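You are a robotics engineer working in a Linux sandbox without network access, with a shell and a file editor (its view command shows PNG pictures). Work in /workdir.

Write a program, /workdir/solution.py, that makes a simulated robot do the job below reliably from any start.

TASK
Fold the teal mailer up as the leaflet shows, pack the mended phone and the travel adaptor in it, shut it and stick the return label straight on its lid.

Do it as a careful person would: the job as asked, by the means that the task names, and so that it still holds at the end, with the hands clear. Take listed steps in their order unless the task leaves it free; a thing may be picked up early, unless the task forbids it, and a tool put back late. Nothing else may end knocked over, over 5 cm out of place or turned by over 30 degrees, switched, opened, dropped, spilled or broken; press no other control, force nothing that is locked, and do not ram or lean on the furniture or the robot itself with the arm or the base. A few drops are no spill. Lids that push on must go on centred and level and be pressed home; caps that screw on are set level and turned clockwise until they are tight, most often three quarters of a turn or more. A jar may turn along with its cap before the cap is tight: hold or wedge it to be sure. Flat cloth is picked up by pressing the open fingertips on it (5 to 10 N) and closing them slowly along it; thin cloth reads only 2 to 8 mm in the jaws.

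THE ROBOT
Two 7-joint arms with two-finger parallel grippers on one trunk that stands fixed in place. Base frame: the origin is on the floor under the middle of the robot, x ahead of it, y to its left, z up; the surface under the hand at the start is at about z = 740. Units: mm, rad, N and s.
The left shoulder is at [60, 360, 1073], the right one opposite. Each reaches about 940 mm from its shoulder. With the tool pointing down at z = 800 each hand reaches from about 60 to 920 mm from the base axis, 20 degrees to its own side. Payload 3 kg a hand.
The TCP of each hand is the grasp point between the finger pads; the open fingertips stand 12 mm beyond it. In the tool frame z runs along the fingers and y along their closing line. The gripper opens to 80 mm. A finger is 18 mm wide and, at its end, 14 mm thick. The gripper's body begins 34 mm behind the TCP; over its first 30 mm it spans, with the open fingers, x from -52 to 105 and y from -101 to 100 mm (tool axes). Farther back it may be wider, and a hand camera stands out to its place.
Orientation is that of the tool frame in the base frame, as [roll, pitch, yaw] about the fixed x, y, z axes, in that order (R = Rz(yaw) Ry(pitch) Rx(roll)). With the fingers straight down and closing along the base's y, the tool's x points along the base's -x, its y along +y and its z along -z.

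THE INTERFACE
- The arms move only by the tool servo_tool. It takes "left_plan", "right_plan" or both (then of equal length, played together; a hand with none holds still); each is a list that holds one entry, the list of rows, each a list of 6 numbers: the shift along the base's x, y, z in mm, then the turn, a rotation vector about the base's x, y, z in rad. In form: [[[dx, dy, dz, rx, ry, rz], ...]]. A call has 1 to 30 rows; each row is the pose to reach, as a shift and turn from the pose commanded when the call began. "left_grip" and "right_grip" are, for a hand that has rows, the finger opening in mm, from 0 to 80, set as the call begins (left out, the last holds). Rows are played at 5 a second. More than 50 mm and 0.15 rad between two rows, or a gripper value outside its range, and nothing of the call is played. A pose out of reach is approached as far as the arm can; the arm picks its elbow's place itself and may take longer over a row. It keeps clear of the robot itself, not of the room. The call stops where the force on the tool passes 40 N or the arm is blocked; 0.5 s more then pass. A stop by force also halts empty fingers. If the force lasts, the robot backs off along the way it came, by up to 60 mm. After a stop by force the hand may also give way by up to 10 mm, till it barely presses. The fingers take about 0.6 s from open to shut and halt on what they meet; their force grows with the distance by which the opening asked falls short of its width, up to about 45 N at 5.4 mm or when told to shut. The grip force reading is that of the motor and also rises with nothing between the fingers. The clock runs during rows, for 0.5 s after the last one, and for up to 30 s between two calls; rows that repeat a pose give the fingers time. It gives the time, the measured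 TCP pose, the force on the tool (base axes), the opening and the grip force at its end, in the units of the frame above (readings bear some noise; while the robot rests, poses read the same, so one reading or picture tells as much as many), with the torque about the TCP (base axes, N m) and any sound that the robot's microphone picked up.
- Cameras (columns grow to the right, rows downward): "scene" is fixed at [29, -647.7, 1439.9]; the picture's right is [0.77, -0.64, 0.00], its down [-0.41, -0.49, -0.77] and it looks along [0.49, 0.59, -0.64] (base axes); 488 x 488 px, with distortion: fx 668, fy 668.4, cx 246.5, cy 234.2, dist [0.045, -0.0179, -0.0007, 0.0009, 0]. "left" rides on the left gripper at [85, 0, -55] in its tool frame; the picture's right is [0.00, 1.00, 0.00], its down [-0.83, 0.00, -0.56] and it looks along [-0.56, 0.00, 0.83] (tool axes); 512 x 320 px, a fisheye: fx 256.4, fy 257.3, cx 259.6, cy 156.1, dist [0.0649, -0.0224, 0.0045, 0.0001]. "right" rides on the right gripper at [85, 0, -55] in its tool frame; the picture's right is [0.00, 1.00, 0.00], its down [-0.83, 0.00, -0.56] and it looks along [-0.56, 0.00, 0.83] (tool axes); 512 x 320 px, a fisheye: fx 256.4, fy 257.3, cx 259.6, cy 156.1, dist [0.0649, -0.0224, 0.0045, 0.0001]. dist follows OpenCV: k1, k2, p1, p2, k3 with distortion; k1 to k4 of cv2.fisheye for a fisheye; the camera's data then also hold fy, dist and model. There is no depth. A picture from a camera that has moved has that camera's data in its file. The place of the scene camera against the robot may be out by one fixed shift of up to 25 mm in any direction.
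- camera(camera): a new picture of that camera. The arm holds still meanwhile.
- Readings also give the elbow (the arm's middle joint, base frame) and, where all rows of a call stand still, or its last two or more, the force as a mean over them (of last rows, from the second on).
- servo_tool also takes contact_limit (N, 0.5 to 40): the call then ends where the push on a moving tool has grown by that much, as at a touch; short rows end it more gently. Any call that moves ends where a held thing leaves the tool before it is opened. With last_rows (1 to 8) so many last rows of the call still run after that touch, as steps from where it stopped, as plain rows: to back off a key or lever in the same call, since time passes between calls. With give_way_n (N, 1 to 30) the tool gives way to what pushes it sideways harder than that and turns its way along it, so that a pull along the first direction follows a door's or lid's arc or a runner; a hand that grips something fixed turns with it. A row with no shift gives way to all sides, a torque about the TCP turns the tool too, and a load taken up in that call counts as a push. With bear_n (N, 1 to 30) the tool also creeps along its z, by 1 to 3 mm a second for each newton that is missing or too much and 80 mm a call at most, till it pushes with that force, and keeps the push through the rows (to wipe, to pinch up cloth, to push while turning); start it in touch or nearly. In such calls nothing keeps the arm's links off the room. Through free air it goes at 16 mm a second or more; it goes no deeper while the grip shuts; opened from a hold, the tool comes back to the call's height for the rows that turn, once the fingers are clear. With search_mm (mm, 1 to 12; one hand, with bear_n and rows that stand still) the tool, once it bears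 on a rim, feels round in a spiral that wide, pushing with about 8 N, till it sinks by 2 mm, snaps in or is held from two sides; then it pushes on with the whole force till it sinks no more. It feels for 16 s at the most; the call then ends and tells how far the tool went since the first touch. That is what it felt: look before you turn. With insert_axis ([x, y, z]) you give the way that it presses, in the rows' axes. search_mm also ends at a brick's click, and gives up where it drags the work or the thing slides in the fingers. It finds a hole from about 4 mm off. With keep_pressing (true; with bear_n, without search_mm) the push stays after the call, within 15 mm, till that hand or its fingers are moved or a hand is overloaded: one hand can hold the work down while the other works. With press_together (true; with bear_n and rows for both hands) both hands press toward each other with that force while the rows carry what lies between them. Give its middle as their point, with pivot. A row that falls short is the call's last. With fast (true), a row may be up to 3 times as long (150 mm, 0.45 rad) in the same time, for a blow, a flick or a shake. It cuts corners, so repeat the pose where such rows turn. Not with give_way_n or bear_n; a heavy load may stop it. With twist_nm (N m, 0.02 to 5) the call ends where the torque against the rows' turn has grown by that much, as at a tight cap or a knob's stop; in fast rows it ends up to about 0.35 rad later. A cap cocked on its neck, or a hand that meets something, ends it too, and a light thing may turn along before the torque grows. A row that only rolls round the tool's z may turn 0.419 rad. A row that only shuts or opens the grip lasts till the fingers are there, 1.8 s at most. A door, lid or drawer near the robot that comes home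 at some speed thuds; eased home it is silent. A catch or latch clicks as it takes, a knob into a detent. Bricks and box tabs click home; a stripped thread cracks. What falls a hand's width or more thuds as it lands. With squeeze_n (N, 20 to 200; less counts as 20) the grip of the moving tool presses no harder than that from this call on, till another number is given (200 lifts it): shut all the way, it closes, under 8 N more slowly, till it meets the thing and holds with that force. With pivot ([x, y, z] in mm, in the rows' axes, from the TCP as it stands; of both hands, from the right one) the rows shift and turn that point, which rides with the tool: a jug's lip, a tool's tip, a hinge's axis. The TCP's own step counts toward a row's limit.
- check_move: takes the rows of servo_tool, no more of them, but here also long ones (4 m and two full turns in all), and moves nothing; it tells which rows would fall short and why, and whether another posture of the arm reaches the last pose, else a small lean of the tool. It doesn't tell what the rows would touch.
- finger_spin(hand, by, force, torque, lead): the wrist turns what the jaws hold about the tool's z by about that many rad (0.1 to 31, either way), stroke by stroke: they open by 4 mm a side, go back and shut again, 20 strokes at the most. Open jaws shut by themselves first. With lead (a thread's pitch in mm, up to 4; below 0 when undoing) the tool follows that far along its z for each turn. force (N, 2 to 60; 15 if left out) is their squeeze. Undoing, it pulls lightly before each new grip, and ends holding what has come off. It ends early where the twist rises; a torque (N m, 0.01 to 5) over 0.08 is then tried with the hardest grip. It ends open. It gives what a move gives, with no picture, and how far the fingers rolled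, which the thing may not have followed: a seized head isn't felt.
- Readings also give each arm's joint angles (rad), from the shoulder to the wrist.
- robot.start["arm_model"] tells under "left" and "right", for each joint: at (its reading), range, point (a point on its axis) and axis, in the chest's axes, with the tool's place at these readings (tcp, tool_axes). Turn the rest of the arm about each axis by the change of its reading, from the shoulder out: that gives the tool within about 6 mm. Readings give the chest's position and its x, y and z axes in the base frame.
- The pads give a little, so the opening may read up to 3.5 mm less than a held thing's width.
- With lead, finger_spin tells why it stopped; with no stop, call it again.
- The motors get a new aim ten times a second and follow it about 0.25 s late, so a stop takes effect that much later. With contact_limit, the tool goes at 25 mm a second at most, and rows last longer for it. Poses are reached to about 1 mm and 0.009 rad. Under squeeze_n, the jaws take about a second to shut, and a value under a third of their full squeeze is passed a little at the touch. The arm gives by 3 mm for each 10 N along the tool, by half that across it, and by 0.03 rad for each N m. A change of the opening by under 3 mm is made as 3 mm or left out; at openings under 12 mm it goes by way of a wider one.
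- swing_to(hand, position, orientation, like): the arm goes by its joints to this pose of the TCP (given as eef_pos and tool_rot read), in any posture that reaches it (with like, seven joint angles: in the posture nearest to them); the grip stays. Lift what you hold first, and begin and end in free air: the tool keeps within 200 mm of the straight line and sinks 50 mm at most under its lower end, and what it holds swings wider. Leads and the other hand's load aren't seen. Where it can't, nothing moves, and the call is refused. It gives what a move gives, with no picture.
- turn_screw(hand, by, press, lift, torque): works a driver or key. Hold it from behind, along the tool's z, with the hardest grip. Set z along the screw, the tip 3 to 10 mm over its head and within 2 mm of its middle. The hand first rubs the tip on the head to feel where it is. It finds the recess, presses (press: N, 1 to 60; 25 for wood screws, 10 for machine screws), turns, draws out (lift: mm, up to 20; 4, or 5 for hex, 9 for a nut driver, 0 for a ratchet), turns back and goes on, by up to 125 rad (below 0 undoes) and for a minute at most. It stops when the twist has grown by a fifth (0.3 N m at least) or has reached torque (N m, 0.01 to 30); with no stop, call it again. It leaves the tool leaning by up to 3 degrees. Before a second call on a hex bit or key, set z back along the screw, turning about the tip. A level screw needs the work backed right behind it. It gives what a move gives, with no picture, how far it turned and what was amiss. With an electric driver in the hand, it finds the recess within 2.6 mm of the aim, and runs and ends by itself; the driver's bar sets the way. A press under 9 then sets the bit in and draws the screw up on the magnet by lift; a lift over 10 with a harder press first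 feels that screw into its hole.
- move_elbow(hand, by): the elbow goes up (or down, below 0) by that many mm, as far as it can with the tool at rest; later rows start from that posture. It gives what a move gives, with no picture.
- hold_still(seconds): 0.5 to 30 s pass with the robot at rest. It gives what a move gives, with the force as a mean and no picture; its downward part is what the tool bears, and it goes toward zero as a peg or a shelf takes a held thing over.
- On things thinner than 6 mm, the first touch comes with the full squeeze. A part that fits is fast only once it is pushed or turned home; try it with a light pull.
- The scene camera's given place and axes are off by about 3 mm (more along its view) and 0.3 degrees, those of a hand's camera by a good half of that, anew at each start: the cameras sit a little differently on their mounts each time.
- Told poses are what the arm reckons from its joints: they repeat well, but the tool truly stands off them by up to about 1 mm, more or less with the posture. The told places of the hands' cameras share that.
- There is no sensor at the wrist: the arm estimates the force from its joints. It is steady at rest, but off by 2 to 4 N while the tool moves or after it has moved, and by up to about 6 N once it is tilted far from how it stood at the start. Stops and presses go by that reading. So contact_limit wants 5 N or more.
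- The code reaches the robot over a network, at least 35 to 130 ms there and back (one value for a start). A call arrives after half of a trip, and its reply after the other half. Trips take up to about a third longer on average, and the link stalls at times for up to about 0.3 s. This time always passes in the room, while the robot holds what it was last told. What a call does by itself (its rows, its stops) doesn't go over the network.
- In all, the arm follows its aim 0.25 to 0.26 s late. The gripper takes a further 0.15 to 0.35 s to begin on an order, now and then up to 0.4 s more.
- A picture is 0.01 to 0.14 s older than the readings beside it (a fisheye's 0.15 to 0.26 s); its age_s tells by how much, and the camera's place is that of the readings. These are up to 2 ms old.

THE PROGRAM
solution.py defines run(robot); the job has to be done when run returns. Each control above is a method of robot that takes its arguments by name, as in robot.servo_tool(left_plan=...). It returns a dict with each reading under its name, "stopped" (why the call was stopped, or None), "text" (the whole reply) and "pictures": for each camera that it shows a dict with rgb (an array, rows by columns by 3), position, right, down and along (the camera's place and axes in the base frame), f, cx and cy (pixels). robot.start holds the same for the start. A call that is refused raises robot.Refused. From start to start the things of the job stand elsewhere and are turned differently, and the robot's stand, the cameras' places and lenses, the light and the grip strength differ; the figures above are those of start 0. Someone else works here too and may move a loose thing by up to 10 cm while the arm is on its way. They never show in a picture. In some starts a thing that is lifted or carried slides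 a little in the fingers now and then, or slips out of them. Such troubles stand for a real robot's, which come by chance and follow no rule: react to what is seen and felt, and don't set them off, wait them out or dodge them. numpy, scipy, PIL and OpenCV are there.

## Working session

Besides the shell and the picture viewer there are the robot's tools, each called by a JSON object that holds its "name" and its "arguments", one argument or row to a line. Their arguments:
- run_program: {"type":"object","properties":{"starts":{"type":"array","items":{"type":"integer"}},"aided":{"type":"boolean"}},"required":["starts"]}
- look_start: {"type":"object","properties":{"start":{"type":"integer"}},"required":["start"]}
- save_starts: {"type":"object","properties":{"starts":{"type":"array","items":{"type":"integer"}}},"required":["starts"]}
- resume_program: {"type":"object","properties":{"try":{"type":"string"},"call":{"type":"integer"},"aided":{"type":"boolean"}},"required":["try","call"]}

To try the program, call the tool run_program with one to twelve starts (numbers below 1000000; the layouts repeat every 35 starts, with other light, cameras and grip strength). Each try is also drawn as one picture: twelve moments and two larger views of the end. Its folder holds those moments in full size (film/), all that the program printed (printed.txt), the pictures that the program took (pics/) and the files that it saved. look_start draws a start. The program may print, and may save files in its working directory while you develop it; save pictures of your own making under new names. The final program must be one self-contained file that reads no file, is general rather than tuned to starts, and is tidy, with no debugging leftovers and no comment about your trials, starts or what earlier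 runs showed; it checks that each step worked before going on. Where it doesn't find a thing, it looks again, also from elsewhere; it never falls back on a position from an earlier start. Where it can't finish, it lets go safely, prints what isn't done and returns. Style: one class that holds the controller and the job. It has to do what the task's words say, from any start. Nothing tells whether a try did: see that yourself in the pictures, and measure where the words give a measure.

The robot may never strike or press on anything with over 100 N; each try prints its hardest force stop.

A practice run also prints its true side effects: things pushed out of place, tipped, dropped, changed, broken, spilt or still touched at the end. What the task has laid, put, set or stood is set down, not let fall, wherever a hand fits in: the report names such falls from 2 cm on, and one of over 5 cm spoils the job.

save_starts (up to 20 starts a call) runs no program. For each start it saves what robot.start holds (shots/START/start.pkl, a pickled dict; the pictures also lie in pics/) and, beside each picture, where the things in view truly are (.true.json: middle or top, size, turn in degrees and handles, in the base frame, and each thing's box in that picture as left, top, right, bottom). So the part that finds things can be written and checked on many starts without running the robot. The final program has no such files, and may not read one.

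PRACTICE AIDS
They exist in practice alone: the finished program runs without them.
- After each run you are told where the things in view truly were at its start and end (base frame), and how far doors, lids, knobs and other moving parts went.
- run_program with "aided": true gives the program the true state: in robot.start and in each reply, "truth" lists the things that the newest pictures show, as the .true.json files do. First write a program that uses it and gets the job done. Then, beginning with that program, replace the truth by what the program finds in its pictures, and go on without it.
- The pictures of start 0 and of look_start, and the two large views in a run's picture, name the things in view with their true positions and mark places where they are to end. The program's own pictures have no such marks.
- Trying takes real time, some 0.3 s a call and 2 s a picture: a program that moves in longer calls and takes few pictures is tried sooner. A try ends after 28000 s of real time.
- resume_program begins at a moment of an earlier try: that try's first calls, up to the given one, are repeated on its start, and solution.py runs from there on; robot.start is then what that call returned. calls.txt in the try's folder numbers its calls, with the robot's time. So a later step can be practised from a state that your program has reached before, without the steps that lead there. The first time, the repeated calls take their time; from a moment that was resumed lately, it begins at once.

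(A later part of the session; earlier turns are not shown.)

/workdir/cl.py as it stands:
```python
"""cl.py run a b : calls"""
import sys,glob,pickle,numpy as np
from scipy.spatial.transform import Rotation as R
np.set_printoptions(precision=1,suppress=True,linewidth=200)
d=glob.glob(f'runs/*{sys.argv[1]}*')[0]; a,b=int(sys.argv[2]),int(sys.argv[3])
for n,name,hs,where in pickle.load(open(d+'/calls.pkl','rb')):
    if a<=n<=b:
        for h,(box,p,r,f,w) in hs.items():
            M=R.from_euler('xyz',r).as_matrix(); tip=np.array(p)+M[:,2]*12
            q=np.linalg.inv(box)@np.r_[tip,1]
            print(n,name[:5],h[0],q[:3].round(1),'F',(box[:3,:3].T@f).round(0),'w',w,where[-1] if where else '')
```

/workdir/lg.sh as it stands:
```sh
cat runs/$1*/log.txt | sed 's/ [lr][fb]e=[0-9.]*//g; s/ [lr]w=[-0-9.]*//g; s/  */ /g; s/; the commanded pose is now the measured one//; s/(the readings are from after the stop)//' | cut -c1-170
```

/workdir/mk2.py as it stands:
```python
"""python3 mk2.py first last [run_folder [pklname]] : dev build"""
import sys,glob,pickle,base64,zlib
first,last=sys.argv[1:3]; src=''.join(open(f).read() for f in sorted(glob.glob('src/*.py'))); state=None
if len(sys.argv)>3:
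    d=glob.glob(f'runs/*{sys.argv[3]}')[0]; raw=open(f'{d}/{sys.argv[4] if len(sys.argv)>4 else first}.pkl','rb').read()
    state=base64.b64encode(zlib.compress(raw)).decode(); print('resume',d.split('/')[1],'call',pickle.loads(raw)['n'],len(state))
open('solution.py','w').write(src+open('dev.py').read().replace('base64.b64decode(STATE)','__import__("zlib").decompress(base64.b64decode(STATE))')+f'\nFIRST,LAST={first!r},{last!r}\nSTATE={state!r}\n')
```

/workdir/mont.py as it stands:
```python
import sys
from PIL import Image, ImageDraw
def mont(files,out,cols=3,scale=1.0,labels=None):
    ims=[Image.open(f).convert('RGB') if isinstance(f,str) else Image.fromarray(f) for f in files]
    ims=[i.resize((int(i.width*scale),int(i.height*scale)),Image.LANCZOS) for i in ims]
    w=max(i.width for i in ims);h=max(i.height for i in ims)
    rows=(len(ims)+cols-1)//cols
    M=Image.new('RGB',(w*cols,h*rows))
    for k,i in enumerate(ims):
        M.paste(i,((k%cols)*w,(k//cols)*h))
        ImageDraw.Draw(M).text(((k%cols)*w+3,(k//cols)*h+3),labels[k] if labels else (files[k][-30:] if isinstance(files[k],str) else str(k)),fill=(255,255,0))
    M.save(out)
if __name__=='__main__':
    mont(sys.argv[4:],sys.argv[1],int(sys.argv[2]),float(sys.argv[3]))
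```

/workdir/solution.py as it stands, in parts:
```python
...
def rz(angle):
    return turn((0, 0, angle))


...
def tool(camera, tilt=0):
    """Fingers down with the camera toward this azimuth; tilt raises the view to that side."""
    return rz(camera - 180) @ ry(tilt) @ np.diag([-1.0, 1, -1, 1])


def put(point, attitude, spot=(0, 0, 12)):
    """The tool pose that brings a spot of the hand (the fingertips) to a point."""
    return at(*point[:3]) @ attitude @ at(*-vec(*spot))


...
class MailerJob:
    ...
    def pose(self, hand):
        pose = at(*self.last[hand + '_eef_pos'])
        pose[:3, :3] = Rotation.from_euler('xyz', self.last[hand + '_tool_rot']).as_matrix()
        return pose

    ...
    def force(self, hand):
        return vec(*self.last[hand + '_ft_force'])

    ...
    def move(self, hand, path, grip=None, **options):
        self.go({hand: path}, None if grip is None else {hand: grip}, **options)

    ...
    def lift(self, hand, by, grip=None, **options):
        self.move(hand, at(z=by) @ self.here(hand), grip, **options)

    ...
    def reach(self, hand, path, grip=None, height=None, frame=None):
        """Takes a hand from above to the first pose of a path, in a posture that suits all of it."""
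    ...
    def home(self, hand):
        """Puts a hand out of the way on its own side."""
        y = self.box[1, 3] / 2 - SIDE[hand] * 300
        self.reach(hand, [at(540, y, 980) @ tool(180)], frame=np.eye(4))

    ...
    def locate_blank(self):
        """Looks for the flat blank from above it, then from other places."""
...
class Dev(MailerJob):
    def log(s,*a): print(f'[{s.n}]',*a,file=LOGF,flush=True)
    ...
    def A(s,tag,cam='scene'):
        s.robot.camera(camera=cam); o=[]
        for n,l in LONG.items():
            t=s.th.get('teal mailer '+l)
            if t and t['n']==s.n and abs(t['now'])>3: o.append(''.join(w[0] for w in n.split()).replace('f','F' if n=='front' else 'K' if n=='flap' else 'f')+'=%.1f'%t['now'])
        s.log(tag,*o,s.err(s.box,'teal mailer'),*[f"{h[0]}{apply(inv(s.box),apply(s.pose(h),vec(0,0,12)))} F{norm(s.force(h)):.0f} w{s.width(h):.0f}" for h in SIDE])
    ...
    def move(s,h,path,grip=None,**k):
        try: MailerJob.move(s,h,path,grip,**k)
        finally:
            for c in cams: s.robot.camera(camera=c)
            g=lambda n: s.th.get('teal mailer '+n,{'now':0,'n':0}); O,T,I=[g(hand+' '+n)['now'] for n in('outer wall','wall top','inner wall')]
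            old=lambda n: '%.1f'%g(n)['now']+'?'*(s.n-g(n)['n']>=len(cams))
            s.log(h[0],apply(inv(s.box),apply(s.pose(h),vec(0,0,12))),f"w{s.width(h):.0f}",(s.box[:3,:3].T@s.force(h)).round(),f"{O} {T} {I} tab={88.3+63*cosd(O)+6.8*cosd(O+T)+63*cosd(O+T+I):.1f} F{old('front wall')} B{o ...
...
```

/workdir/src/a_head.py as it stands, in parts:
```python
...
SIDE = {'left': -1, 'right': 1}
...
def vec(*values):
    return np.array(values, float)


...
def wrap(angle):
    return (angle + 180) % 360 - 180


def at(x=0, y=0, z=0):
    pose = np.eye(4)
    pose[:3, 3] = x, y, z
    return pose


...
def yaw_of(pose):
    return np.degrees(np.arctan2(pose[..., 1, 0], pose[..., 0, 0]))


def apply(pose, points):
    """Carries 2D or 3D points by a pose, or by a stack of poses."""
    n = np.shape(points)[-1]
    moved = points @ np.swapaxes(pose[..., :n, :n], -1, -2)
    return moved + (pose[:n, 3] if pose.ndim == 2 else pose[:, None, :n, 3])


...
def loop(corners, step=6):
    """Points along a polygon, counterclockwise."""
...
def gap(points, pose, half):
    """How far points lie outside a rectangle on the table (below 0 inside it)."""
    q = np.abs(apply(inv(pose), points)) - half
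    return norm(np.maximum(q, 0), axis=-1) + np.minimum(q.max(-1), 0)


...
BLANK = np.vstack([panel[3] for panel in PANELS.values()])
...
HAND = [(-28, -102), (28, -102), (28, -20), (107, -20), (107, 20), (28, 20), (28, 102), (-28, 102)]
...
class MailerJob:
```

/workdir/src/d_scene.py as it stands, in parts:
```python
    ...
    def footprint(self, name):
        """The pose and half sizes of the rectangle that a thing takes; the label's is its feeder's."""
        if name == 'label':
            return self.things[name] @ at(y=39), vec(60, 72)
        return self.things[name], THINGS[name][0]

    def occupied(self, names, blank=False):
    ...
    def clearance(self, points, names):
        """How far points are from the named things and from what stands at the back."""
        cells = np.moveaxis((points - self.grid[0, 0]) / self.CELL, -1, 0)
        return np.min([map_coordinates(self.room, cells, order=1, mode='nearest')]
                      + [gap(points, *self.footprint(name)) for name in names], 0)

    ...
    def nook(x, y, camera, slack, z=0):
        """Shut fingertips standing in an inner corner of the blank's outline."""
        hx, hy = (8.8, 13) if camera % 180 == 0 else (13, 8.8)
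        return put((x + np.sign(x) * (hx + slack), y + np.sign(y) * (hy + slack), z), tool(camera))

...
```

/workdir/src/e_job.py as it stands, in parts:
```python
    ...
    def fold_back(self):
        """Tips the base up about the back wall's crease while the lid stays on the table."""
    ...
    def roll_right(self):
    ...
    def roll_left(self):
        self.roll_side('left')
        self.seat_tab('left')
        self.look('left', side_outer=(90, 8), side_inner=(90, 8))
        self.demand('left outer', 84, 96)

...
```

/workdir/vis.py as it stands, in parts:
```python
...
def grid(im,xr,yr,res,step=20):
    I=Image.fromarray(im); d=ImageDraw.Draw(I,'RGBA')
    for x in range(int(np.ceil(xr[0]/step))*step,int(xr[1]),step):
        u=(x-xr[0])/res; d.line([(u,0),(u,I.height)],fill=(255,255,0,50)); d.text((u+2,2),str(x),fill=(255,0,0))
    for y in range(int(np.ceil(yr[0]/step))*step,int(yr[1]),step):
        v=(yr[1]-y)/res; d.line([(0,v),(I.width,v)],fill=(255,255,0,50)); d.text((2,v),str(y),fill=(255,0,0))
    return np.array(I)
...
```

View /workdir/v/m.png

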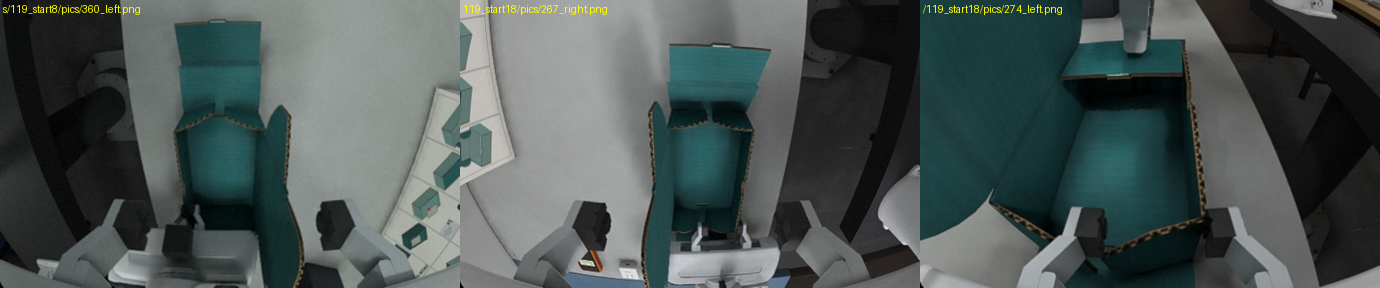

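```bash
cd /workdir && sh lg.sh 119_start8 | tail -22; python3 cl.py 119_start8 240 300 | cut -c1-110 | tail -40
```

```text
[84] == fold_front 113 172
[108] measure True 0.99 (-1.9 -1.8 -0.5) -> (-0.4 -1.2 -0.3) front=62/61
[108] == fold_back 156 253
[130] measure True 0.94 (-1.3 0.0 0.0) -> (-0.5 0.7 0.1) back=69/68 lid=-1/0
[130] == left_ears 205 368
[162] == right_ears 281 605
[167] measure True 0.97 (-1.0 0.0 0.0) -> (-1.1 0.2 -0.3)
[190] == raise_right 344 800
[202] measure True 0.84 (-1.1 -0.8 -0.3) -> (-1.3 -1.2 0.0) right wing=1/-5
[202] == clamp_left 372 876
[214] measure True 0.93 (-1.3 -0.2 0.0) -> (0.0 1.8 0.3)
[227] measure True 0.88 (-2.0 1.8 1.3) -> (-0.3 -0.6 -0.4) back=91/91
[227] == roll_right 414 974
[244] # ['stopped in row 3 (right hand): the force on the tool passed its limit at 49 N ']
[254] # ['stopped in row 2 (right hand): the force on the tool passed its limit at 50 N ']
[266] # ['stopped in row 2 (right hand): the force on the tool passed its limit at 55 N ']
[276] # ['stopped in row 2 (right hand): the force on the tool passed its limit at 48 N ']
[287] # ['heard: click']
[298] measure True 0.94 (1.1 -8.6 1.6) -> (-1.1 -1.5 0.2) right outer=90/90 right top=90/81 right inner=90/98
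[298] == raise_left 549 1230
[314] measure True 0.72 (-1.3 0.0 0.0) -> (0.2 -0.3 0.3) right top=90/81 right inner=90/99
[314] == roll_left 583 1330
260 servo r [84.6 -8.9 22.6] F [ 5. -6. 22.] w 13.0 press:1224
261 servo r [85.  -9.1 22.8] F [-0. -1.  4.] w 12.6 press:1224
262 servo r [85.  -9.1 22.8] F [-0. -2.  4.] w 12.6 pinch_wall:1210
263 servo r [85.1 -9.1 22.8] F [0. 1. 1.] w 9.2 pinch_wall:1211
264 servo r [84.6 -8.4 22.7] F [ 6. -4. 28.] w 9.2 press:1224
265 servo r [82.4 -7.9 22.2] F [ 5. -3. 29.] w 18.4 press:1224
266 servo r [81.8 -7.6 22.8] F [ 1. -0.  5.] w 18.4 press:1224
267 servo r [81.2 -7.5 22.1] F [ 2.  1. 27.] w 18.6 press:1224
268 servo r [84.8 -9.7 23.2] F [-1. -1.  0.] w 21.8 press:1224
269 servo r [84.8 -9.8 22.3] F [-0. -1.  2.] w 21.8 pinch_wall:1210
270 servo r [84.8 -9.2 22.9] F [0. 1. 3.] w 9.2 pinch_wall:1211
271 servo r [84.3 -9.5 23.1] F [-0. -0.  4.] w 14.4 press:1224
272 servo r [83.4 -8.3 22.5] F [ 1. -2. 22.] w 13.6 press:1224
273 servo r [ 90.4 -10.2  22.3] F [-0. -1.  5.] w 14.2 press:1224
274 servo r [88.4 -8.9 21.9] F [ 2. -4. 27.] w 14.0 press:1224
275 servo r [83.4 -8.6 21.9] F [ 6. -3. 31.] w 20.0 press:1224
276 servo r [82.5 -8.1 22.2] F [-1. -1.  6.] w 17.8 press:1224
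277 servo r [80.9 -8.1 21.4] F [-2. -0. 27.] w 20.8 press:1224
278 servo r [ 84.8 -10.1  23.9] F [-1. -1.  1.] w 20.8 press:1224
279 servo r [ 84.7 -10.2  21.7] F [-1. -2.  1.] w 20.8 pinch_wall:1210
280 servo r [84.7 -9.9 21.8] F [-2.  0.  1.] w 9.2 pinch_wall:1211
281 servo r [84.5 -9.9 21.8] F [-1. -1.  1.] w 14.4 press:1224
282 servo r [83.4 -9.2 21.1] F [ 3. -5. 21.] w 14.4 press:1224
283 servo r [84.7 -9.5 21.6] F [-0. -2.  2.] w 14.4 press:1224
284 servo r [84.6 -9.6 21.6] F [-0. -1.  2.] w 14.4 pinch_wall:1210
285 servo r [84.5 -9.7 21.8] F [-0. -0.  0.] w 9.2 pinch_wall:1211
286 servo r [84.  -9.2 21.7] F [ 6. -4. 27.] w 9.2 press:1224
287 servo r [82.4 -9.  21. ] F [ 6. -5. 26.] w 18.4 press:1224
288 servo r [85.  -9.7 23.8] F [-1. -2. -0.] w 22.4 press:1224
289 servo r [85.2 -9.4 90.8] F [-0. -2.  0.] w 30.4 seat_tab:1241
290 servo l [-74.9 -31.4  55.8] F [-1. -2. -0.] w 57.6 roll_right:1254
291 servo l [-135.8  -31.4  112.1] F [-0. -1. -1.] w 57.6 roll_right:1255
292 servo l [-134.6  -31.8  207.7] F [ 1. -1.  0.] w 57.6 rise:285
293 swing l [-232.3    4.6  228.4] F [-1. -0.  0.] w 57.6 reach:363
294 servo l [-230.6    5.2  228.1] F [-0. -0.  0.] w 57.6 reach:372
295 servo r [ 85.6  -9.6 196.6] F [-1. -1.  0.] w 30.4 rise:285
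296 swing r [116.7  15.3 227.4] F [ 0. -3. -1.] w 30.4 reach:363
297 servo r [116.7  15.3 228.5] F [ 0. -3. -1.] w 80.0 reach:372
299 swing r [ 54.4 -51.  198.6] F [ 0. -2. -0.] w 80.0 reach:363
300 servo r [ 54.7 -52.3  89.9] F [-1. -3.  1.] w 40.0 reach:372
```

```bash
cd /workdir && python3 cl.py 119_start8 300 325 | cut -c1-100; python3 - <<'E'
import pickle
d=pickle.load(open('runs/119_start8/see_314_measure.pkl','rb'))
print({k[12:]:(v.get('now'),v['n']) for k,v in d['truth'].items() if 'left' in k}, d['doubts'])
d=pickle.load(open('runs/119_start8/roll_left.pkl','rb')); print({k:round(v) for k,v in d['folds'].items()})
E
for s in 7 2; do grep -A3 'raise_left' runs/11[89]_start$s/log.txt | cut -c1-150; done
```

```text
300 servo r [ 54.7 -52.3  89.9] F [-1. -3.  1.] w 40.0 reach:372
301 servo r [ 54.3 -52.2  35.6] F [-0. -2.  1.] w 40.0 hold_front:1018
302 servo r [ 54.5 -51.7  39.1] F [-0. -1.  1.] w 2.8 hold_front:1019
303 servo r [116.  -52.2  38.8] F [-1. -3.  0.] w 2.8 drag:1038
304 swing l [-208.2  -70.2  150.9] F [-0.  0.  0.] w 57.6 reach:363
305 servo l [-207.9  -69.9   69.6] F [-2. -0. -0.] w 0.0 reach:372
306 servo l [-207.6  -69.9   32. ] F [-2.  0.  0.] w 0.0 raise_side:1150
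306 servo r [ 54.4 -36.1 100.5] F [-0. -3. -1.] w 2.8 raise_side:1150
307 servo l [-206.1  -15.1   41.9] F [-1. -3. -2.] w 0.0 raise_side:1151
308 servo l [-202.9  -30.    47.4] F [-1. -2. -3.] w 0.0 raise_side:1152
308 servo r [ 54.  -50.7  41.3] F [-0. -1.  7.] w 3.2 raise_side:1152
309 servo l [-103.9  -29.9   98.2] F [-2.  1.  0.] w 0.0 raise_side:1153
310 servo l [-174.6  -85.   149.7] F [-1.  0. -1.] w 0.0 raise_side:1155
311 servo l [-174.9  -85.4  201.2] F [-2. -0. -0.] w 0.0 rise:285
312 swing l [-116.3   14.8  228.6] F [-1.  2. -1.] w 0.0 reach:363
313 servo l [-116.6   15.7  227.4] F [-1.  1. -1.] w 80.0 reach:372
315 swing l [-224.6  -10.5  200.2] F [ 0. -1. -0.] w 80.0 reach:363
316 servo l [-225.2   -9.    45.2] F [ 1. -0.  1.] w 0.0 reach:372
317 servo l [-112.6  -10.2   95. ] F [ 0. -1.  1.] w 0.0 roll_side:1199
318 servo l [-112.5   -9.4   95.2] F [ 0. -2.  1.] w 40.0 roll_side:1201
319 servo l [-76.4 -10.   27.6] F [0. 1. 0.] w 40.0 roll_side:1203
320 servo l [-82.5  -9.3  26.9] F [1. 1. 0.] w 24.0 roll_side:1204
321 servo l [-84.9  -9.2  23.2] F [-0.  0.  1.] w 24.0 pinch_wall:1210
322 servo l [-84.8  -9.3  23.2] F [-0.  1.  1.] w 2.8 pinch_wall:1211
{'left inner wall': (-0.6, 310), 'left wall top': (12.1, 308), 'left back ear': (77.1, 311), 'left front ear': (69.9, 311), 'left lid wing': (-3.0, 314), 'left outer wall': (4.6, 309)} {'left outer': 10}
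{'front': 91, 'back': 87, 'lid': 0, 'flap': 0, 'left front ear': 83, 'left back ear': 82, 'left wing': -3, 'left outer': 30, 'left top': -1, 'left inner': -1, 'right front ear': 90, 'right back ear': 90, 'right wing': -4, 'right outer': 90, 'right top': 90, 'right inner': 90}
[279] == raise_left 522 1165
[295] measure True 0.89 (-0.8 1.0 0.0) -> (-0.1 1.2 -0.1)
[295] == roll_left 558 1260
[305] # ['heard: click']
[266] == raise_left 486 160
[282] measure True 0.56 (4.0 -1.0 0.0) -> (5.7 -2.3 -0.9)
[282] == roll_left 521 247
[299] # ['heard: click']
```

```bash
cd /workdir && sh lg.sh 119_start19 | tail -12; python3 cl.py 119_start19 100 126 | cut -c1-100; ls runs/119_start19/pics | tail -5; python3 mont.py v/m.png 2 1 $(ls runs/119_start19/pics/* | grep png | tail -5 | head -3)
```

```text
[50] adaptor 0.50 (-0.5 1.5 -0.1) [644. 543.]
[50] == bring_blank 70 113
[56] blank 0.96 (2.6 0.8 -0.6) (array([649.3, 153.2]), 109)
[60] measure True 0.79 (2.6 0.8 -0.6) -> (0.7 -1.2 -0.5)
[70] blank 0.99 (0.6 -1.1 -0.6) (array([580.7, 176.2]), 164)
[74] measure True 0.88 (0.6 -1.1 -0.6) -> (1.2 -0.5 -0.8)
[84] blank 0.99 (-0.7 -1.1 0.3) (array([512.1, 222.3]), -151)
[88] measure True 0.94 (-0.7 -1.1 0.3) -> (-1.7 -0.7 0.5)
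[98] blank 0.98 (-1.3 -1.2 0.2) (array([476.9, 136.3]), -91)
[98] == fold_front 133 198
[122] measure False 0.06 (-15.6 38.7 -3.8) -> (-15.6 38.7 -3.8) front=56/52
[125] measure False 0.04 (-15.6 38.7 -3.8) -> (-15.6 38.7 -3.8)
100 servo l [-62.4  10.   13.1] F [ 3. -2. -1.] w 0.0 reach:372
101 servo l [-62.5  10.1   7.5] F [ 4. -5. 15.] w 0.0 pin:1001
102 servo l [-62.5  10.2   7.5] F [ 4. -5. 15.] w 0.0 pin:1003
103 swing r [  49.9 -128.4  201.2] F [ 2. -0.  1.] w 80.0 reach:363
104 servo r [  50.3 -128.2   58.4] F [-1. -1.  2.] w 44.1 reach:372
105 servo r [ 50.7 -84.7  -8.9] F [ 1. -2.  1.] w 44.1 fold_front:1060
106 servo r [ 50.3 -75.2  27.5] F [ 1. -3. -3.] w 44.9 fold_front:1061
107 servo r [ 49.8 -72.6  27.3] F [-2.  1.  1.] w 2.7 fold_front:1062
108 servo l [-62.5   9.8 199.3] F [ 2. -1. -2.] w 0.0 rise:285
109 swing l [-233.1   60.3  228.2] F [ 1. -2. -2.] w 0.0 reach:363
110 servo l [-232.6   59.5  228.1] F [ 1. -1. -1.] w 0.0 reach:372
111 servo r [ 50.  -31.9  30.1] F [ 3. -0.  0.] w 2.7 fold_front:1065
112 servo r [ 50.3 -56.6  35.6] F [1. 1. 1.] w 2.7 fold_front:1066
113 servo r [50.4 -7.6 35.5] F [ 1. -1.  0.] w 2.7 fold_front:1067
114 servo r [ 50.  -65.1  32.9] F [ 1. -1.  0.] w 2.7 fold_front:1069
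115 servo r [ 49.9 -65.3  32.9] F [ 1. -0.  1.] w 13.7 release:1026
116 servo r [ 49.8 -65.2  33.3] F [1. 0. 2.] w 2.7 release:1026
117 servo r [ 49.9 -65.4  33.4] F [ 1. -0.  1.] w 29.6 release:1026
118 servo r [ 49.7 -89.5  88.3] F [ 1.  0. -1.] w 29.6 withdraw:281
119 servo r [ 49.9 -89.2 198.9] F [1. 0. 1.] w 29.6 rise:285
120 swing r [116.5  15.1 228. ] F [1. 0. 1.] w 29.6 reach:363
121 servo r [116.7  15.1 228.1] F [ 1. -0.  1.] w 79.6 reach:372
123 swing r [132.   50.1 268.2] F [ 1. -1. -0.] w 79.6 reach:363
124 servo r [131.2  50.2 268.2] F [ 2. -1.  0.] w 79.6 reach:372
150_scene.png
151_left.json
151_left.png
152_right.json
152_right.png
```

```bash
cd /workdir && ls runs/119_start19/pics | grep png | tail -8; grep -v '^$' runs/119_start19/printed.txt | tail -3; python3 - <<'E'
import pickle
for n in (88,122):
    d=pickle.load(open(f'runs/119_start19/see_{n:03d}_measure.pkl','rb'))
    t=d['truth']['teal mailer']; print(n,t['centre'],t['yaw'],t['n'],d['box'][:3,3])
E
python3 mont.py v/m.png 3 0.9 $(ls runs/119_start19/pics/*.png | tail -6 | head -4) $(ls runs/119_start19/film/* | tail -4 | head -2)
```

```text
105_right.png
116_left.png
117_right.png
146_right.png
149_right.png
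150_scene.png
151_left.png
152_right.png
TROUBLE fold_front 125 the mailer does not look as it should ['fold_front:1072', 'look:987']
88 [512.0, 221.0, 742.0] -151.0 88 [512.08548709 222.26481718 740.        ]
122 [489.0, 118.0, 742.0] -87.0 122 [526.85020807 135.59256401 740.        ]
```

View /workdir/v/m.png

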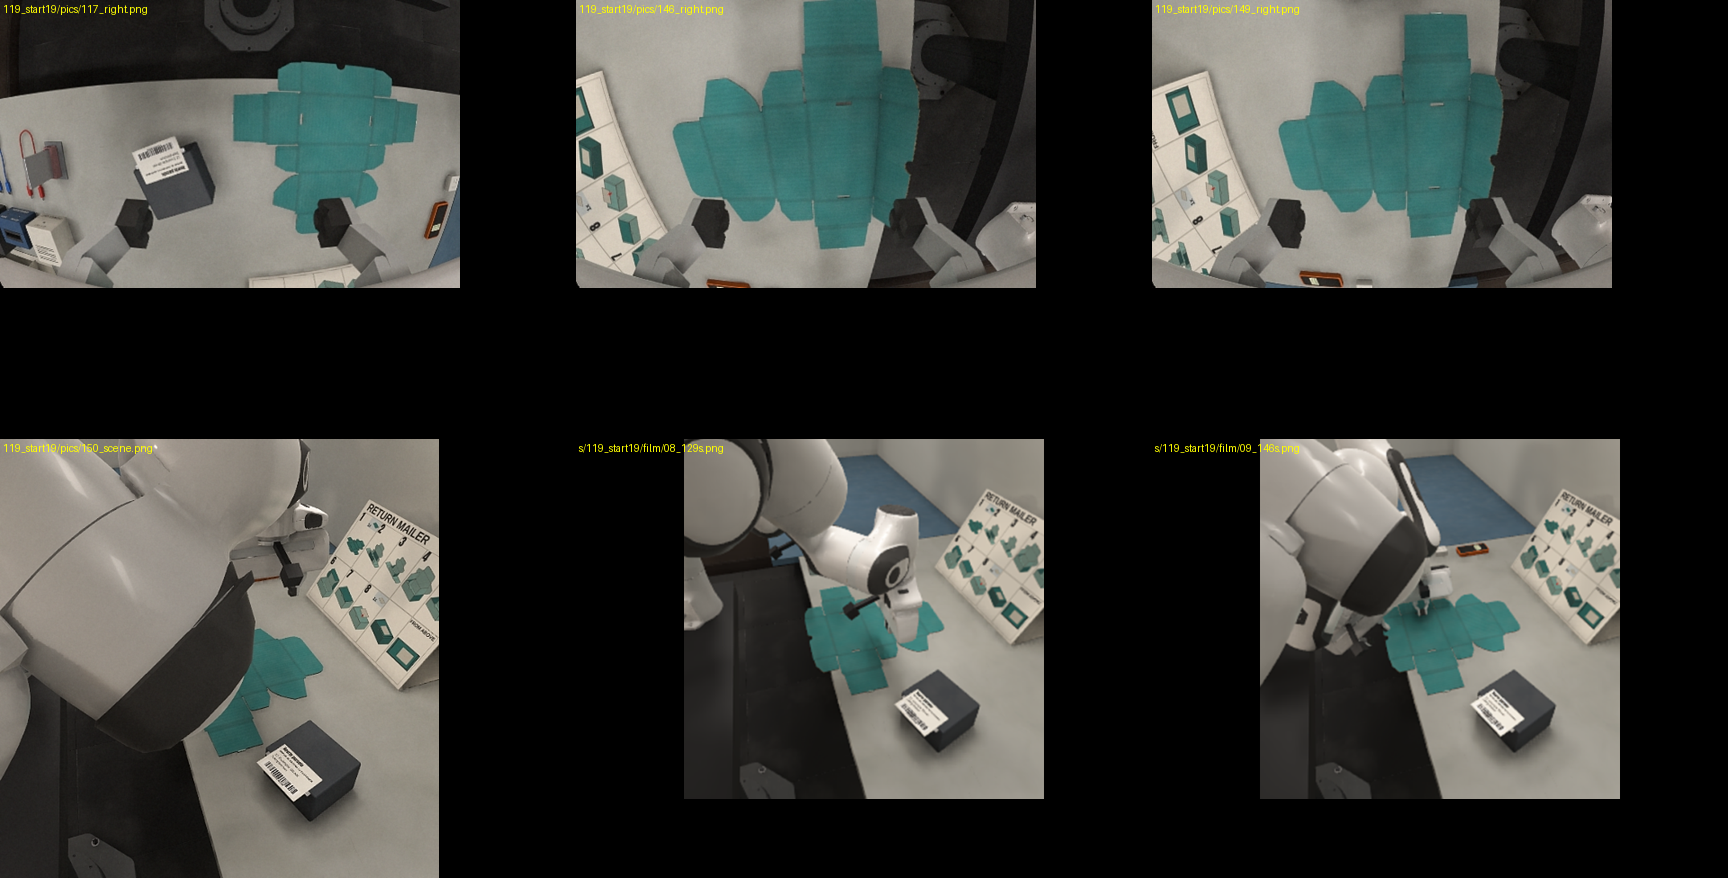

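```bash
cd /workdir && for s in 9 14 0; do sh lg.sh 119_start$s | tail -5; done; cat > plan_t.py <<'E'
import sys,glob,pickle,time,numpy as np,cv2
exec(''.join(open(f).read() for f in sorted(glob.glob('src/*.py'))))
np.set_printoptions(precision=0,suppress=True,linewidth=200)
def load(run,name):
    j=MailerJob.__new__(MailerJob); j.__dict__.update(pickle.load(open(f'runs/{run}/{name}.pkl','rb')))
    j.grid=np.stack(np.meshgrid(np.arange(200.0,1050,3),np.arange(-600.0,780,3),indexing='ij'),-1); return j
def draw(j,extra=()):
    im=np.zeros(j.grid.shape[:2]+(3,),np.uint8); im[j.top]=120; im[j.room<0]=(0,0,140); im[j.occupied(list(j.things))]=(255,255,255); im[j.occupied([],blank=True)]=(140,140,0)
    return im[::-1,::-1]
if __name__=='__main__':
    cv2.imwrite('v/m.png',np.hstack([draw(load(f'119_start{s}','bring_blank')) for s in (9,14,0)]))
    for s in (9,14,0):
        j=load(f'119_start{s}','bring_blank'); print(s,j.edge,j.turn_spot,j.left_line,j.box[:2,3],yaw_of(j.box),j.clearance(apply(j.box,BLANK),j.things).min())
E
python3 plan_t.py
```

```text
[42] adaptor 0.56 (-0.5 0.4 0.2) [529.5 161.1]
[50] adaptor 0.27 none [611. 417.]
[54] adaptor 0.92 (-0.0 0.2 -5.5) [671. 387.]
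[54] == bring_blank 74 119
[59] blank 0.98 (0.2 0.0 0.4) (array([ 657.9, -114.2]), -125)
[40] phone 1.00 (-0.9 -1.2 0.2) [634.2 221. ]
[42] phone 0.95 (-0.1 0.2 0.4) [633.5 221.8]
[50] phone 1.00 (0.6 -0.4 -0.2) [731. 402.]
[50] == bring_blank 70 113
[56] blank 0.95 (-0.5 0.5 0.2) (array([ 701.3, -112. ]), 49)
[42] adaptor 0.62 (1.6 0.1 -0.6) [413.2 291.9]
[50] adaptor 1.00 (1.2 -1.1 0.3) [713. 426.]
[50] == bring_blank 70 121
[56] blank 0.99 (0.1 -1.7 0.3) (array([530.6, -64. ]), -57)
[58] # ['left hand out of reach, approached as far as the arm can: row 3 (row 3: joint 1, 7 at its end (1 is at the shoulder); short by 18.0 mm and 0.0 rad)']
9 448.13084605375695 [618. 100.] 80 [ 659. -114.] -124.61003237690232 1.6416009327621168
14 397.26381673420497 [567. 100.] 80 [ 702. -112.] 49.127243264921745 22.729814529418945
0 347.62266143475244 [518. 100.] 80 [531. -63.] -56.68933060023363 22.662830352783203
```

View /workdir/v/m.png

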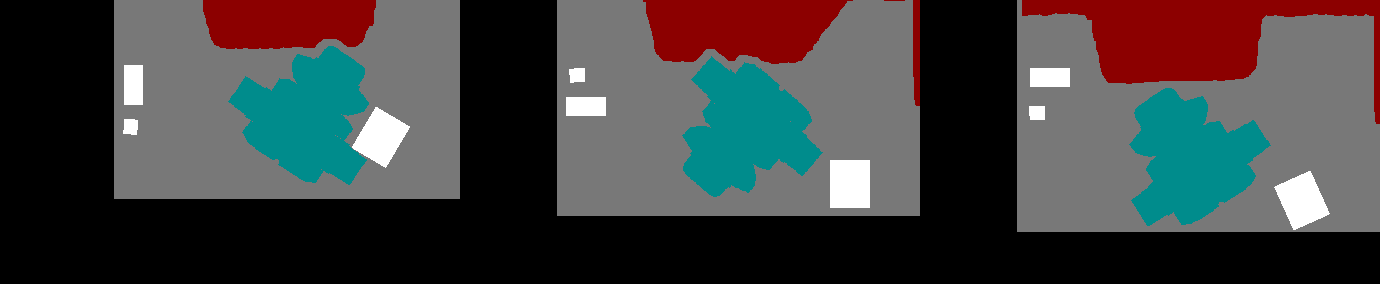

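```bash
cd /workdir && cat > plan_u.py <<'E'
from plan_t import *
for s in (9,14):
    j=load(f'119_start{s}','bring_blank'); self=j
    for shift in ((-40,40),(-60,100),(-80,200)):
      poses=np.array([at(*vec(*shift)*k/8)@j.box for k in range(9)])
      print(s,shift,self.clearance(apply(poses, BLANK[::3]), self.things).min(1))
      if shift[0]==-60:
        for cx,cy in ((132,-53),(-132,-53),(132,53),(-132,53),(78,206),(-78,206)):
          for hand in SIDE:
            o=[]
            for camera in (0,90,180,270):
                path=poses@self.nook(cx,cy,camera,6); places=path[:,:2,3]; st=norm(places-(60,-360*SIDE[hand]),axis=1)
                a=np.abs(wrap(yaw_of(path)-180-20*SIDE[hand])).max()
                if a<100: o.append('a%d cl%d back%d feed%d'%(a,self.clearance(places,self.things).min(),self.clearance(apply(path,loop(HAND,25)),['label']).min(),gap(apply(path,loop(HAND,25)),*self.footprint('label')).min()))
            print('  ',cx,cy,hand,places[0],'st%d'%st.max(),o)
E
python3 plan_u.py
```

```text
9 (-40, 40) [ 2.  9. 16. 23. 27. 30. 31. 35. 37.]
9 (-60, 100) [ 2. 16. 21. 22. 28. 36. 43. 51. 60.]
   132 -53 left [ 517. -200.] st722 ['a75 cl122 back20 feed20', 'a14 cl118 back89 feed89']
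   132 -53 right [ 517. -200.] st484 ['a35 cl122 back20 feed20', 'a54 cl118 back89 feed89']
   -132 -53 left [688.  49.] st701 ['a75 cl220 back122 feed226', 'a14 cl216 back138 feed229']
   -132 -53 right [688.  49.] st762 ['a35 cl220 back122 feed226', 'a54 cl216 back138 feed229']
   132 53 left [ 629. -277.] st853 ['a75 cl13 back-38 feed-38', 'a14 cl10 back-42 feed-42']
   132 53 right [ 629. -277.] st574 ['a35 cl13 back-38 feed-38', 'a54 cl10 back-42 feed-42']
   -132 53 left [800. -28.] st835 ['a75 cl105 back6 feed198', 'a14 cl105 back25 feed207']
   -132 53 right [800. -28.] st811 ['a35 cl105 back6 feed198', 'a54 cl105 back25 feed207']
   78 206 left [ 785. -319.] st993 ['a75 cl67 back-27 feed-27', 'a14 cl61 back-29 feed-29']
   78 206 right [ 785. -319.] st726 ['a35 cl67 back-27 feed-27', 'a54 cl61 back-29 feed-29']
   -78 206 left [ 895. -160.] st983 ['a75 cl11 back-64 feed138', 'a14 cl12 back-69 feed147']
   -78 206 right [ 895. -160.] st859 ['a35 cl11 back-64 feed138', 'a54 cl12 back-69 feed147']
9 (-80, 200) [ 2. 16. 18. 28. 40. 48. 55. 65. 75.]
14 (-40, 40) [23. 27. 27. 27. 27. 28. 30. 32. 35.]
14 (-60, 100) [23. 24. 20. 19. 21. 27. 35. 43. 50.]
   132 -53 left [852. -43.] st888 ['a20 cl17 back-37 feed300', 'a69 cl17 back-65 feed291']
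   132 -53 right [852. -43.] st853 ['a60 cl17 back-37 feed300', 'a29 cl17 back-65 feed291']
   -132 -53 left [ 654. -271.] st866 ['a20 cl103 back0 feed0', 'a69 cl108 back4 feed4']
   -132 -53 right [ 654. -271.] st600 ['a60 cl103 back0 feed0', 'a29 cl108 back4 feed4']
   132 53 left [749.  46.] st757 ['a20 cl122 back28 feed311', 'a69 cl129 back40 feed306']
   132 53 right [749.  46.] st807 ['a60 cl122 back28 feed311', 'a29 cl129 back40 feed306']
   -132 53 left [ 552. -182.] st731 ['a20 cl148 back52 feed52', 'a69 cl154 back60 feed60']
   -132 53 right [ 552. -182.] st522 ['a60 cl148 back52 feed52', 'a29 cl154 back60 feed60']
   78 206 left [598. 105.] st595 ['a20 cl212 back182 feed340', 'a69 cl217 back181 feed341']
   78 206 right [598. 105.] st740 ['a60 cl212 back182 feed340', 'a29 cl217 back181 feed341']
   -78 206 left [471. -41.] st574 ['a20 cl289 back193 feed193', 'a69 cl295 back201 feed201']
   -78 206 right [471. -41.] st546 ['a60 cl289 back193 feed193', 'a29 cl295 back201 feed201']
14 (-80, 200) [23. 17. 13. 20. 30. 40. 53. 68. 61.]
```

```bash
cd /workdir && ls -t | head -70 | tr '\n' ' '; echo; ls runs | head -30 | tr '\n' ' '; for r in 001 002 003 004; do for d in runs/${r}_*; do echo $d; head -c 700 $d/printed.txt; done; done 2>/dev/null | cut -c1-160 | head -60
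```

```text
plan_u.py plan_t.py runs solution.py t3x.py trace.py sm.py exp.py v lg.sh dev.py ed.py exp1.py cl.py mk2.py src t_vis.py t_vis2.py foot.py job_s11.py job.py job_s10.py t10.py job_s9b.py job_s9a.py sim.py lg.py ctl.py job_s8a.py oo.sh job_s7b.py job_s7a.py mk.py t9.py job_v1.py o.sh arms.py job_h2.py t8.py off.py job_D.py t7.py clr.py t6.py t5.py job_keep.py t4.py job_tent.py g1.py mom.py fitc.py jl.py bring.py e5.py t3.py e4.py truth.py e3.py t2.py loc.py e2.py t1.py e1.py lib0.py devlib.py kin.py vis.py mont.py shots pics 
003_start0 004_start15 005_start13 006_start13 007_start13 008_start13 009_start13 010_start13 011_start22 012_start22 013_start22 014_start13 015_start22 016_start22 017_start22 018_start22 019_start22 020_start22 021_start7 022_start7 023_start7 024_start7 025_start7 026_start7 027_start7 028_start7 029_start22 030_start22 031_start22 032_start22 runs/001_*
runs/002_*
runs/003_start0
dict_keys(['stopped', 'text', 'clock', 'left_eef_pos', 'left_tool_rot', 'left_ft_force', 'left_ft_torque', 'left_width', 'left_grasp_force', 'left_joint angles'
clock: 2.3
left_eef_pos: [451.0, 449.1, 1050.0]
left_tool_rot: [3.141, 0.0, 3.142]
left_ft_force: [-0.3, 1.7, 1.6]
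left_ft_torque: [-0.19, 0.15, 0.17]
left_width: 79.9
left_grasp_force: 0.0
left_joint angles: [-0.063, -0.428, -0.154, 2.564, -0.075, 1.004, -0.164]
left_elbow: [2.0, 368.7, 1393.9]
right_eef_pos: runs/004_start15
[1]  left p [-119.3   -0.2  131.9] err [ 0.7 -0.2 -0.1] F [ 0.6 -1.4  0.1] w 0.0
[1]  right p [240.   -0.3 131.7] err [-0.  -0.3 -0.3] F [ 1.9 -0.3 -0.1] w 0.0
   # 2 ['stops so far: 1, the hardest at 92 N', 'stopped in row 3 (right hand): the force on the tool passed its limit at 92 N (the readings are from after the 
   STOPPED 2 stopped in row 3 (right hand): the force on the tool passed its limit at 92 N (the readings are from after the stop); the commanded pose is now the
[2]  left p [-73.5   0.   57.5] err [0. 0. 0.] F [ 2.3 -0.8 -2.4] w 0.0
[2]  right p [238.9  -0.2  61.9] err [0. 0. 0.] F [-3.7 -0.3 -0.8] w 0.0
[5]   | b
```

```bash
cd /workdir && cat > exp.py <<'E'

def experiment(s):
    s.locate_blank()
    h='right'; s.home('left')
    for F,shift,a in ((8,(-60,100),0),(12,(-60,100),-40)):
        c=apply(s.box,vec(0,42,0)); g=put(c,tool(200))
        s.reach(h,[at(z=10)@g],80,frame=np.eye(4))
        s.move(h,at(z=3.5)@g,step=2,frame=np.eye(4))
        s.move(h,at(z=3)@g,hold=6,bear_n=F,frame=np.eye(4)); s.log(s.force(h),s.pose(h)[:3,3])
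        P=s.aim[h]; M=lambda k: at(*vec(*shift)*k)@at(*c)@rz(a*k)@at(*-c)
        s.move(h,[M(k)@P for k in (0.25,.5,.75,1)],step=12,turn_step=5,bear_n=F,frame=np.eye(4)); s.log(s.force(h),s.pose(h)[:3,3])
        s.lift(h,100); s.box=M(1)@s.box; s.A('drag')
        s.locate_blank()
Dev.experiment=experiment; Dev.STEPS=['experiment']
E
python3 mk2.py experiment experiment 119_start14 bring_blank && cat exp.py >> solution.py
```

```text
resume 119_start14 call 50 322292
```

{"name": "resume_program", "arguments": {
  "try": "119_start14",
  "call": 50,
  "aided": true
}}

```text
start 14: the program ran to its end; ended at 112 s after 28 calls; force stops 0; side effects: none; picture: runs/122_start14/film.png
truly, at the start (base frame, mm): teal mailer middle [702.0, -112.0, 741.0], turned 49.0 degrees; mended phone middle [635.0, 222.0, 748.0], turned -47.0 degrees; teal mailer inside top [699.0, -109.0, 743.0], turned 49.0 degrees; travel adaptor middle [767.0, 232.0, 751.0], turned 158.0 degrees; return label middle [458.0, -390.0, 815.0], turned -90.0 degrees; label feeder middle [509.0, -390.0, 777.0], turned -90.0 degrees; teal mailer left inner wall middle [578.0, -255.0, 741.0], turned to -0.0 degrees (shut 90.0, open 0.0); teal mailer left wall top middle [600.0, -229.0, 741.0], turned to -0.0 degrees (shut 90.0, open 0.0); teal mailer left outer wall middle [623.0, -203.0, 741.0], turned to -0.0 degrees (shut 90.0, open 0.0); teal mailer right lid wing middle [643.0, 71.0, 741.0], turned to 0.0 degrees (shut 90.0, open 0.0); teal mailer left front ear middle [693.0, -247.0, 741.0], turned to -0.0 degrees (shut 90.0, open 0.0); teal mailer left back ear middle [570.0, -140.0, 741.0], turned to 0.0 degrees (shut 90.0, open 0.0); teal mailer tuck flap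 middle [519.0, 47.0, 741.0], turned to -0.0 degrees (shut 90.0, open 0.0); teal mailer right back ear middle [711.0, 23.0, 741.0], turned to 0.0 degrees (shut 90.0, open 0.0); teal mailer lid middle [578.0, -4.0, 741.0], turned to -0.0 degrees (shut 90.0, open 0.0); teal mailer left lid wing middle [512.0, -80.0, 741.0], turned to 0.0 degrees (shut 90.0, open 0.0)
truly, at the end (base frame, mm): teal mailer middle [600.0, 26.0, 742.0], turned 27.0 degrees; mended phone middle [732.0, 400.0, 748.0], turned 180.0 degrees; teal mailer inside top [599.0, 30.0, 743.0], turned 27.0 degrees; travel adaptor middle [826.0, 426.0, 751.0], turned 180.0 degrees; return label middle [458.0, -390.0, 815.0], turned -90.0 degrees; teal mailer left front ear middle [542.0, -96.0, 742.0], turned to 0.0 degrees (shut 90.0, open 0.0); teal mailer tuck flap middle [489.0, 241.0, 742.0], turned to 0.0 degrees (shut 90.0, open 0.0); teal mailer left wall top middle [463.0, -45.0, 742.0], turned to -0.0 degrees (shut 90.0, open 0.0); teal mailer left outer wall middle [494.0, -29.0, 742.0], turned to 0.0 degrees (shut 90.0, open 0.0); teal mailer left inner wall middle [433.0, -60.0, 742.0], turned to 0.0 degrees (shut 90.0, open 0.0); teal mailer right lid wing middle [614.0, 218.0, 742.0], turned to 0.0 degrees (shut 90.0, open 0.0); teal mailer front wall middle [638.0, -47.0, 742.0], turned to 0.0 degrees (shut 90.0, open 0.0); teal mailer lid middle [525.0, 172.0, 742.0], turned to 0.0 degrees (shut 90.0, open 0.0); teal mailer left back ear middle [467.0, 49.0, 742.0], turned to 0.1 degrees (shut 90.0, open 0.0); label feeder middle [509.0, -390.0, 777.0], turned -90.0 degrees; teal mailer left lid wing middle [436.0, 126.0, 742.0], turned to 0.1 degrees (shut 90.0, open 0.0)
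truly, parts that move: teal mailer left inner wall turns from 90 (shut) to 0 (open) degrees: -0 at the start, -0 to -0 on the way, 0 at the end; teal mailer left wall top turns from 90 (shut) to 0 (open) degrees: -0 at the start, -0 to -0 on the way, -0 at the end; teal mailer left outer wall turns from 90 (shut) to 0 (open) degrees: -0 at the start, -0 to -0 on the way, 0 at the end; teal mailer right lid wing turns from 90 (shut) to 0 (open) degrees: 0 at the start, 0 to 0 on the way, 0 at the end; teal mailer left front ear turns from 90 (shut) to 0 (open) degrees: -0 at the start, -0 to -0 on the way, 0 at the end; teal mailer left back ear turns from 90 (shut) to 0 (open) degrees: 0 at the start, 0 to 0.1 on the way, 0.1 at the end; teal mailer tuck flap turns from 90 (shut) to 0 (open) degrees: -0 at the start, -0 to -0 on the way, 0 at the end; teal mailer right back ear turns from 90 (shut) to 0 (open) degrees: 0 at the start, 0 to 0.1 on the way, 0.1 at the end
DONE
```

```bash
cd /workdir && sh lg.sh 122
```

```text
[50] == experiment 71 0
[54] blank 0.97 (-0.6 -0.3 0.2) (array([ 701.9, -112.6]), 49)
[60] [-2.2 -2.6 7. ] [670.6 -85.1 755.1]
[61] [ 1.6 -5.2 9.6] [611.6 14.3 755.3]
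[63] drag (9.6 33.7 0.2) l[127.3 244.2 228. ] F2 w80 r[-0.1 41. 99.9] F1 w80
[67] blank 0.97 (-0.4 -0.7 0.6) (array([661.2, -42.8]), 50)
[71] [-2.7 -3.3 12.5] [630.8 -15.7 755. ]
[72] [ 2.9 -5.1 12.1] [573. 82. 755.]
[74] drag (-13.4 26.0 -17.4) l[ 21.6 190.4 359. ] F2 w80 r[-0.2 40.5 96.1] F1 w80
[78] blank 0.96 (-0.3 -0.9 0.4) (array([600.1, 25. ]), 27)
```

```bash
cd /workdir && sh lg.sh 119_start17 | tail -4 | cut -c1-220; grep -h 'out of reach\|posture\|refused' runs/119*/log.txt | cut -c1-200; python3 - <<'E'
import pickle
d=pickle.load(open('runs/119_start17/fold_back.pkl','rb')); print(d['edge'],d['left_line'],d['box'][:3,3])
E
python3 cl.py 119_start17 126 138 | cut -c1-90
```

```text
[122] measure True 0.97 (-2.1 -2.6 -0.2) -> (0.3 -1.0 -0.2) front=61/61
[122] == fold_back 170 273
[122] posture right -0.42
[138] # ['right hand out of reach, approached as far as the arm can: row 9 (row 9: the arm is stretched; short by 11.0 mm and 0.07 rad)']
[58] # ['left hand out of reach, approached as far as the arm can: row 3 (row 3: joint 1, 7 at its end (1 is at the shoulder); short by 18.0 mm and 0.0 rad)']
[122] posture right -0.42
[138] # ['right hand out of reach, approached as far as the arm can: row 9 (row 9: the arm is stretched; short by 11.0 mm and 0.07 rad)']
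[81] refused swing_to it found no way there; nothing moved
398.0958147759241 169.50678297310225 [531.00200721 167.71854595 740.        ]
126 servo r [ 58.5 -54.2  39. ] F [ 2. -2.  8.] w 2.9 hold_front:1019
127 servo r [  55.2 -156.3   38.5] F [3. 3. 4.] w 2.9 fold_back:1090
128 swing l [-36.5 195.9 199.6] F [ 1. -2. -2.] w 0.0 reach:363
129 servo l [-37.1 195.6  11.7] F [ 2. -2.  1.] w 0.0 reach:372
130 servo l [-36.8 195.5   6.3] F [ 2. -7. 14.] w 0.0 pin:1001
131 servo l [-36.8 195.5   6.1] F [ 2. -9. 20.] w 0.0 pin:1003
132 servo r [ 59.4 100.2 135.1] F [3. 1. 9.] w 2.9 fold_back:1093
133 servo l [-36.8 195.3  19.2] F [ 2. -0. -1.] w 0.0 fold_back:1094
134 servo l [-176.4  225.2  119. ] F [ 3. -1. -0.] w 0.0 fold_back:1095
135 servo l [-176.8  225.8  198.5] F [ 2. -1. -1.] w 0.0 rise:285
136 swing l [-215.2  109.4  228.3] F [-0. -1. -1.] w 0.0 reach:363
137 servo l [-215.   110.6  227.4] F [ 3. -2. -1.] w 0.0 reach:372
138 servo r [ 60.9 174.2  97.9] F [2. 2. 3.] w 2.9 fold_back:1097
```

```bash
cd /workdir && sh lg.sh 119_start18 | tail -7 | cut -c1-220; python3 cl.py 119_start18 222 235 | cut -c1-90; ls runs/119_start18/pics | tail -6 | tr '\n' ' '; python3 mont.py v/m.png 2 1.6 runs/119_start18/pics/274_left.png runs/119_start18/pics/275_right.png;  python3 - <<'E'
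import pickle,glob
d=pickle.load(open('runs/119_start18/roll_right.pkl','rb')); print({k[12:]:(v.get('now'),v['n']) for k,v in d['th'].items() if 'now' in v})
E
```

```text
[191] == raise_right 350 768
[203] measure True 0.92 (-3.3 -0.5 -0.3) -> (-3.5 -1.2 0.0) right wing=1/-4
[203] == clamp_left 377 833
[215] measure True 0.94 (-3.5 -1.2 0.0) -> (0.9 2.8 0.1)
[228] measure True 0.93 (-3.2 1.7 2.1) -> (-3.1 -1.2 -0.2) back=90/90 left front ear=83/76 left back ear=82/76
[228] == roll_right 419 936
[233] # ['stopped in row 13 (right hand): the force on the tool passed its limit at 53 N ']
222 servo r [ 30.7 -54.8  35. ] F [-0.  4.  0.] w 2.9 release:1026
223 servo r [ 30.5 -56.4  34.2] F [1. 3. 1.] w 29.9 release:1026
224 servo r [ 30.6 -95.8 104.6] F [ 1.  2. -0.] w 29.9 let_go:1030
225 servo r [ 30.5 -96.4 198.1] F [ 1.  1. -2.] w 29.9 rise:285
226 swing r [116.   14.1 227.5] F [1. 2. 2.] w 29.9 reach:363
227 servo r [117.2  16.  228. ] F [2. 2. 0.] w 79.9 reach:372
229 swing r [225.2 -10.5 200.3] F [-1.  2. -0.] w 79.9 reach:363
230 servo r [224.7  -9.6  44.4] F [ 1.  2. -0.] w 0.0 reach:372
231 servo r [112.   -9.5  94.9] F [1. 1. 0.] w 0.0 roll_side:1199
232 servo r [112.4  -9.7  95.1] F [2. 2. 0.] w 39.8 roll_side:1201
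233 servo r [78.5 -7.9 63.6] F [-2.  1.  1.] w 40.0 roll_side:1203
273_scene.json 273_scene.png 274_left.json 274_left.png 275_right.json 275_right.png {'right front ear': (87.7, 225), 'front wall': (92.5, 228), 'right lid wing': (-4.5, 228), 'right back ear': (85.5, 225), 'right outer wall': (44.7, 224), 'left front ear': (76.0, 228), 'right wall top': (1.3, 224), 'tuck flap': (0.1, 228), 'right inner wall': (1.3, 228), 'lid': (-0.7, 228), 'back wall': (90.0, 228), 'left outer wall': (0.8, 228), 'left back ear': (76.4, 228), 'left lid wing': (-2.2, 228), 'left inner wall': (0.0, 228), 'left wall top': (0.0, 228)}
```

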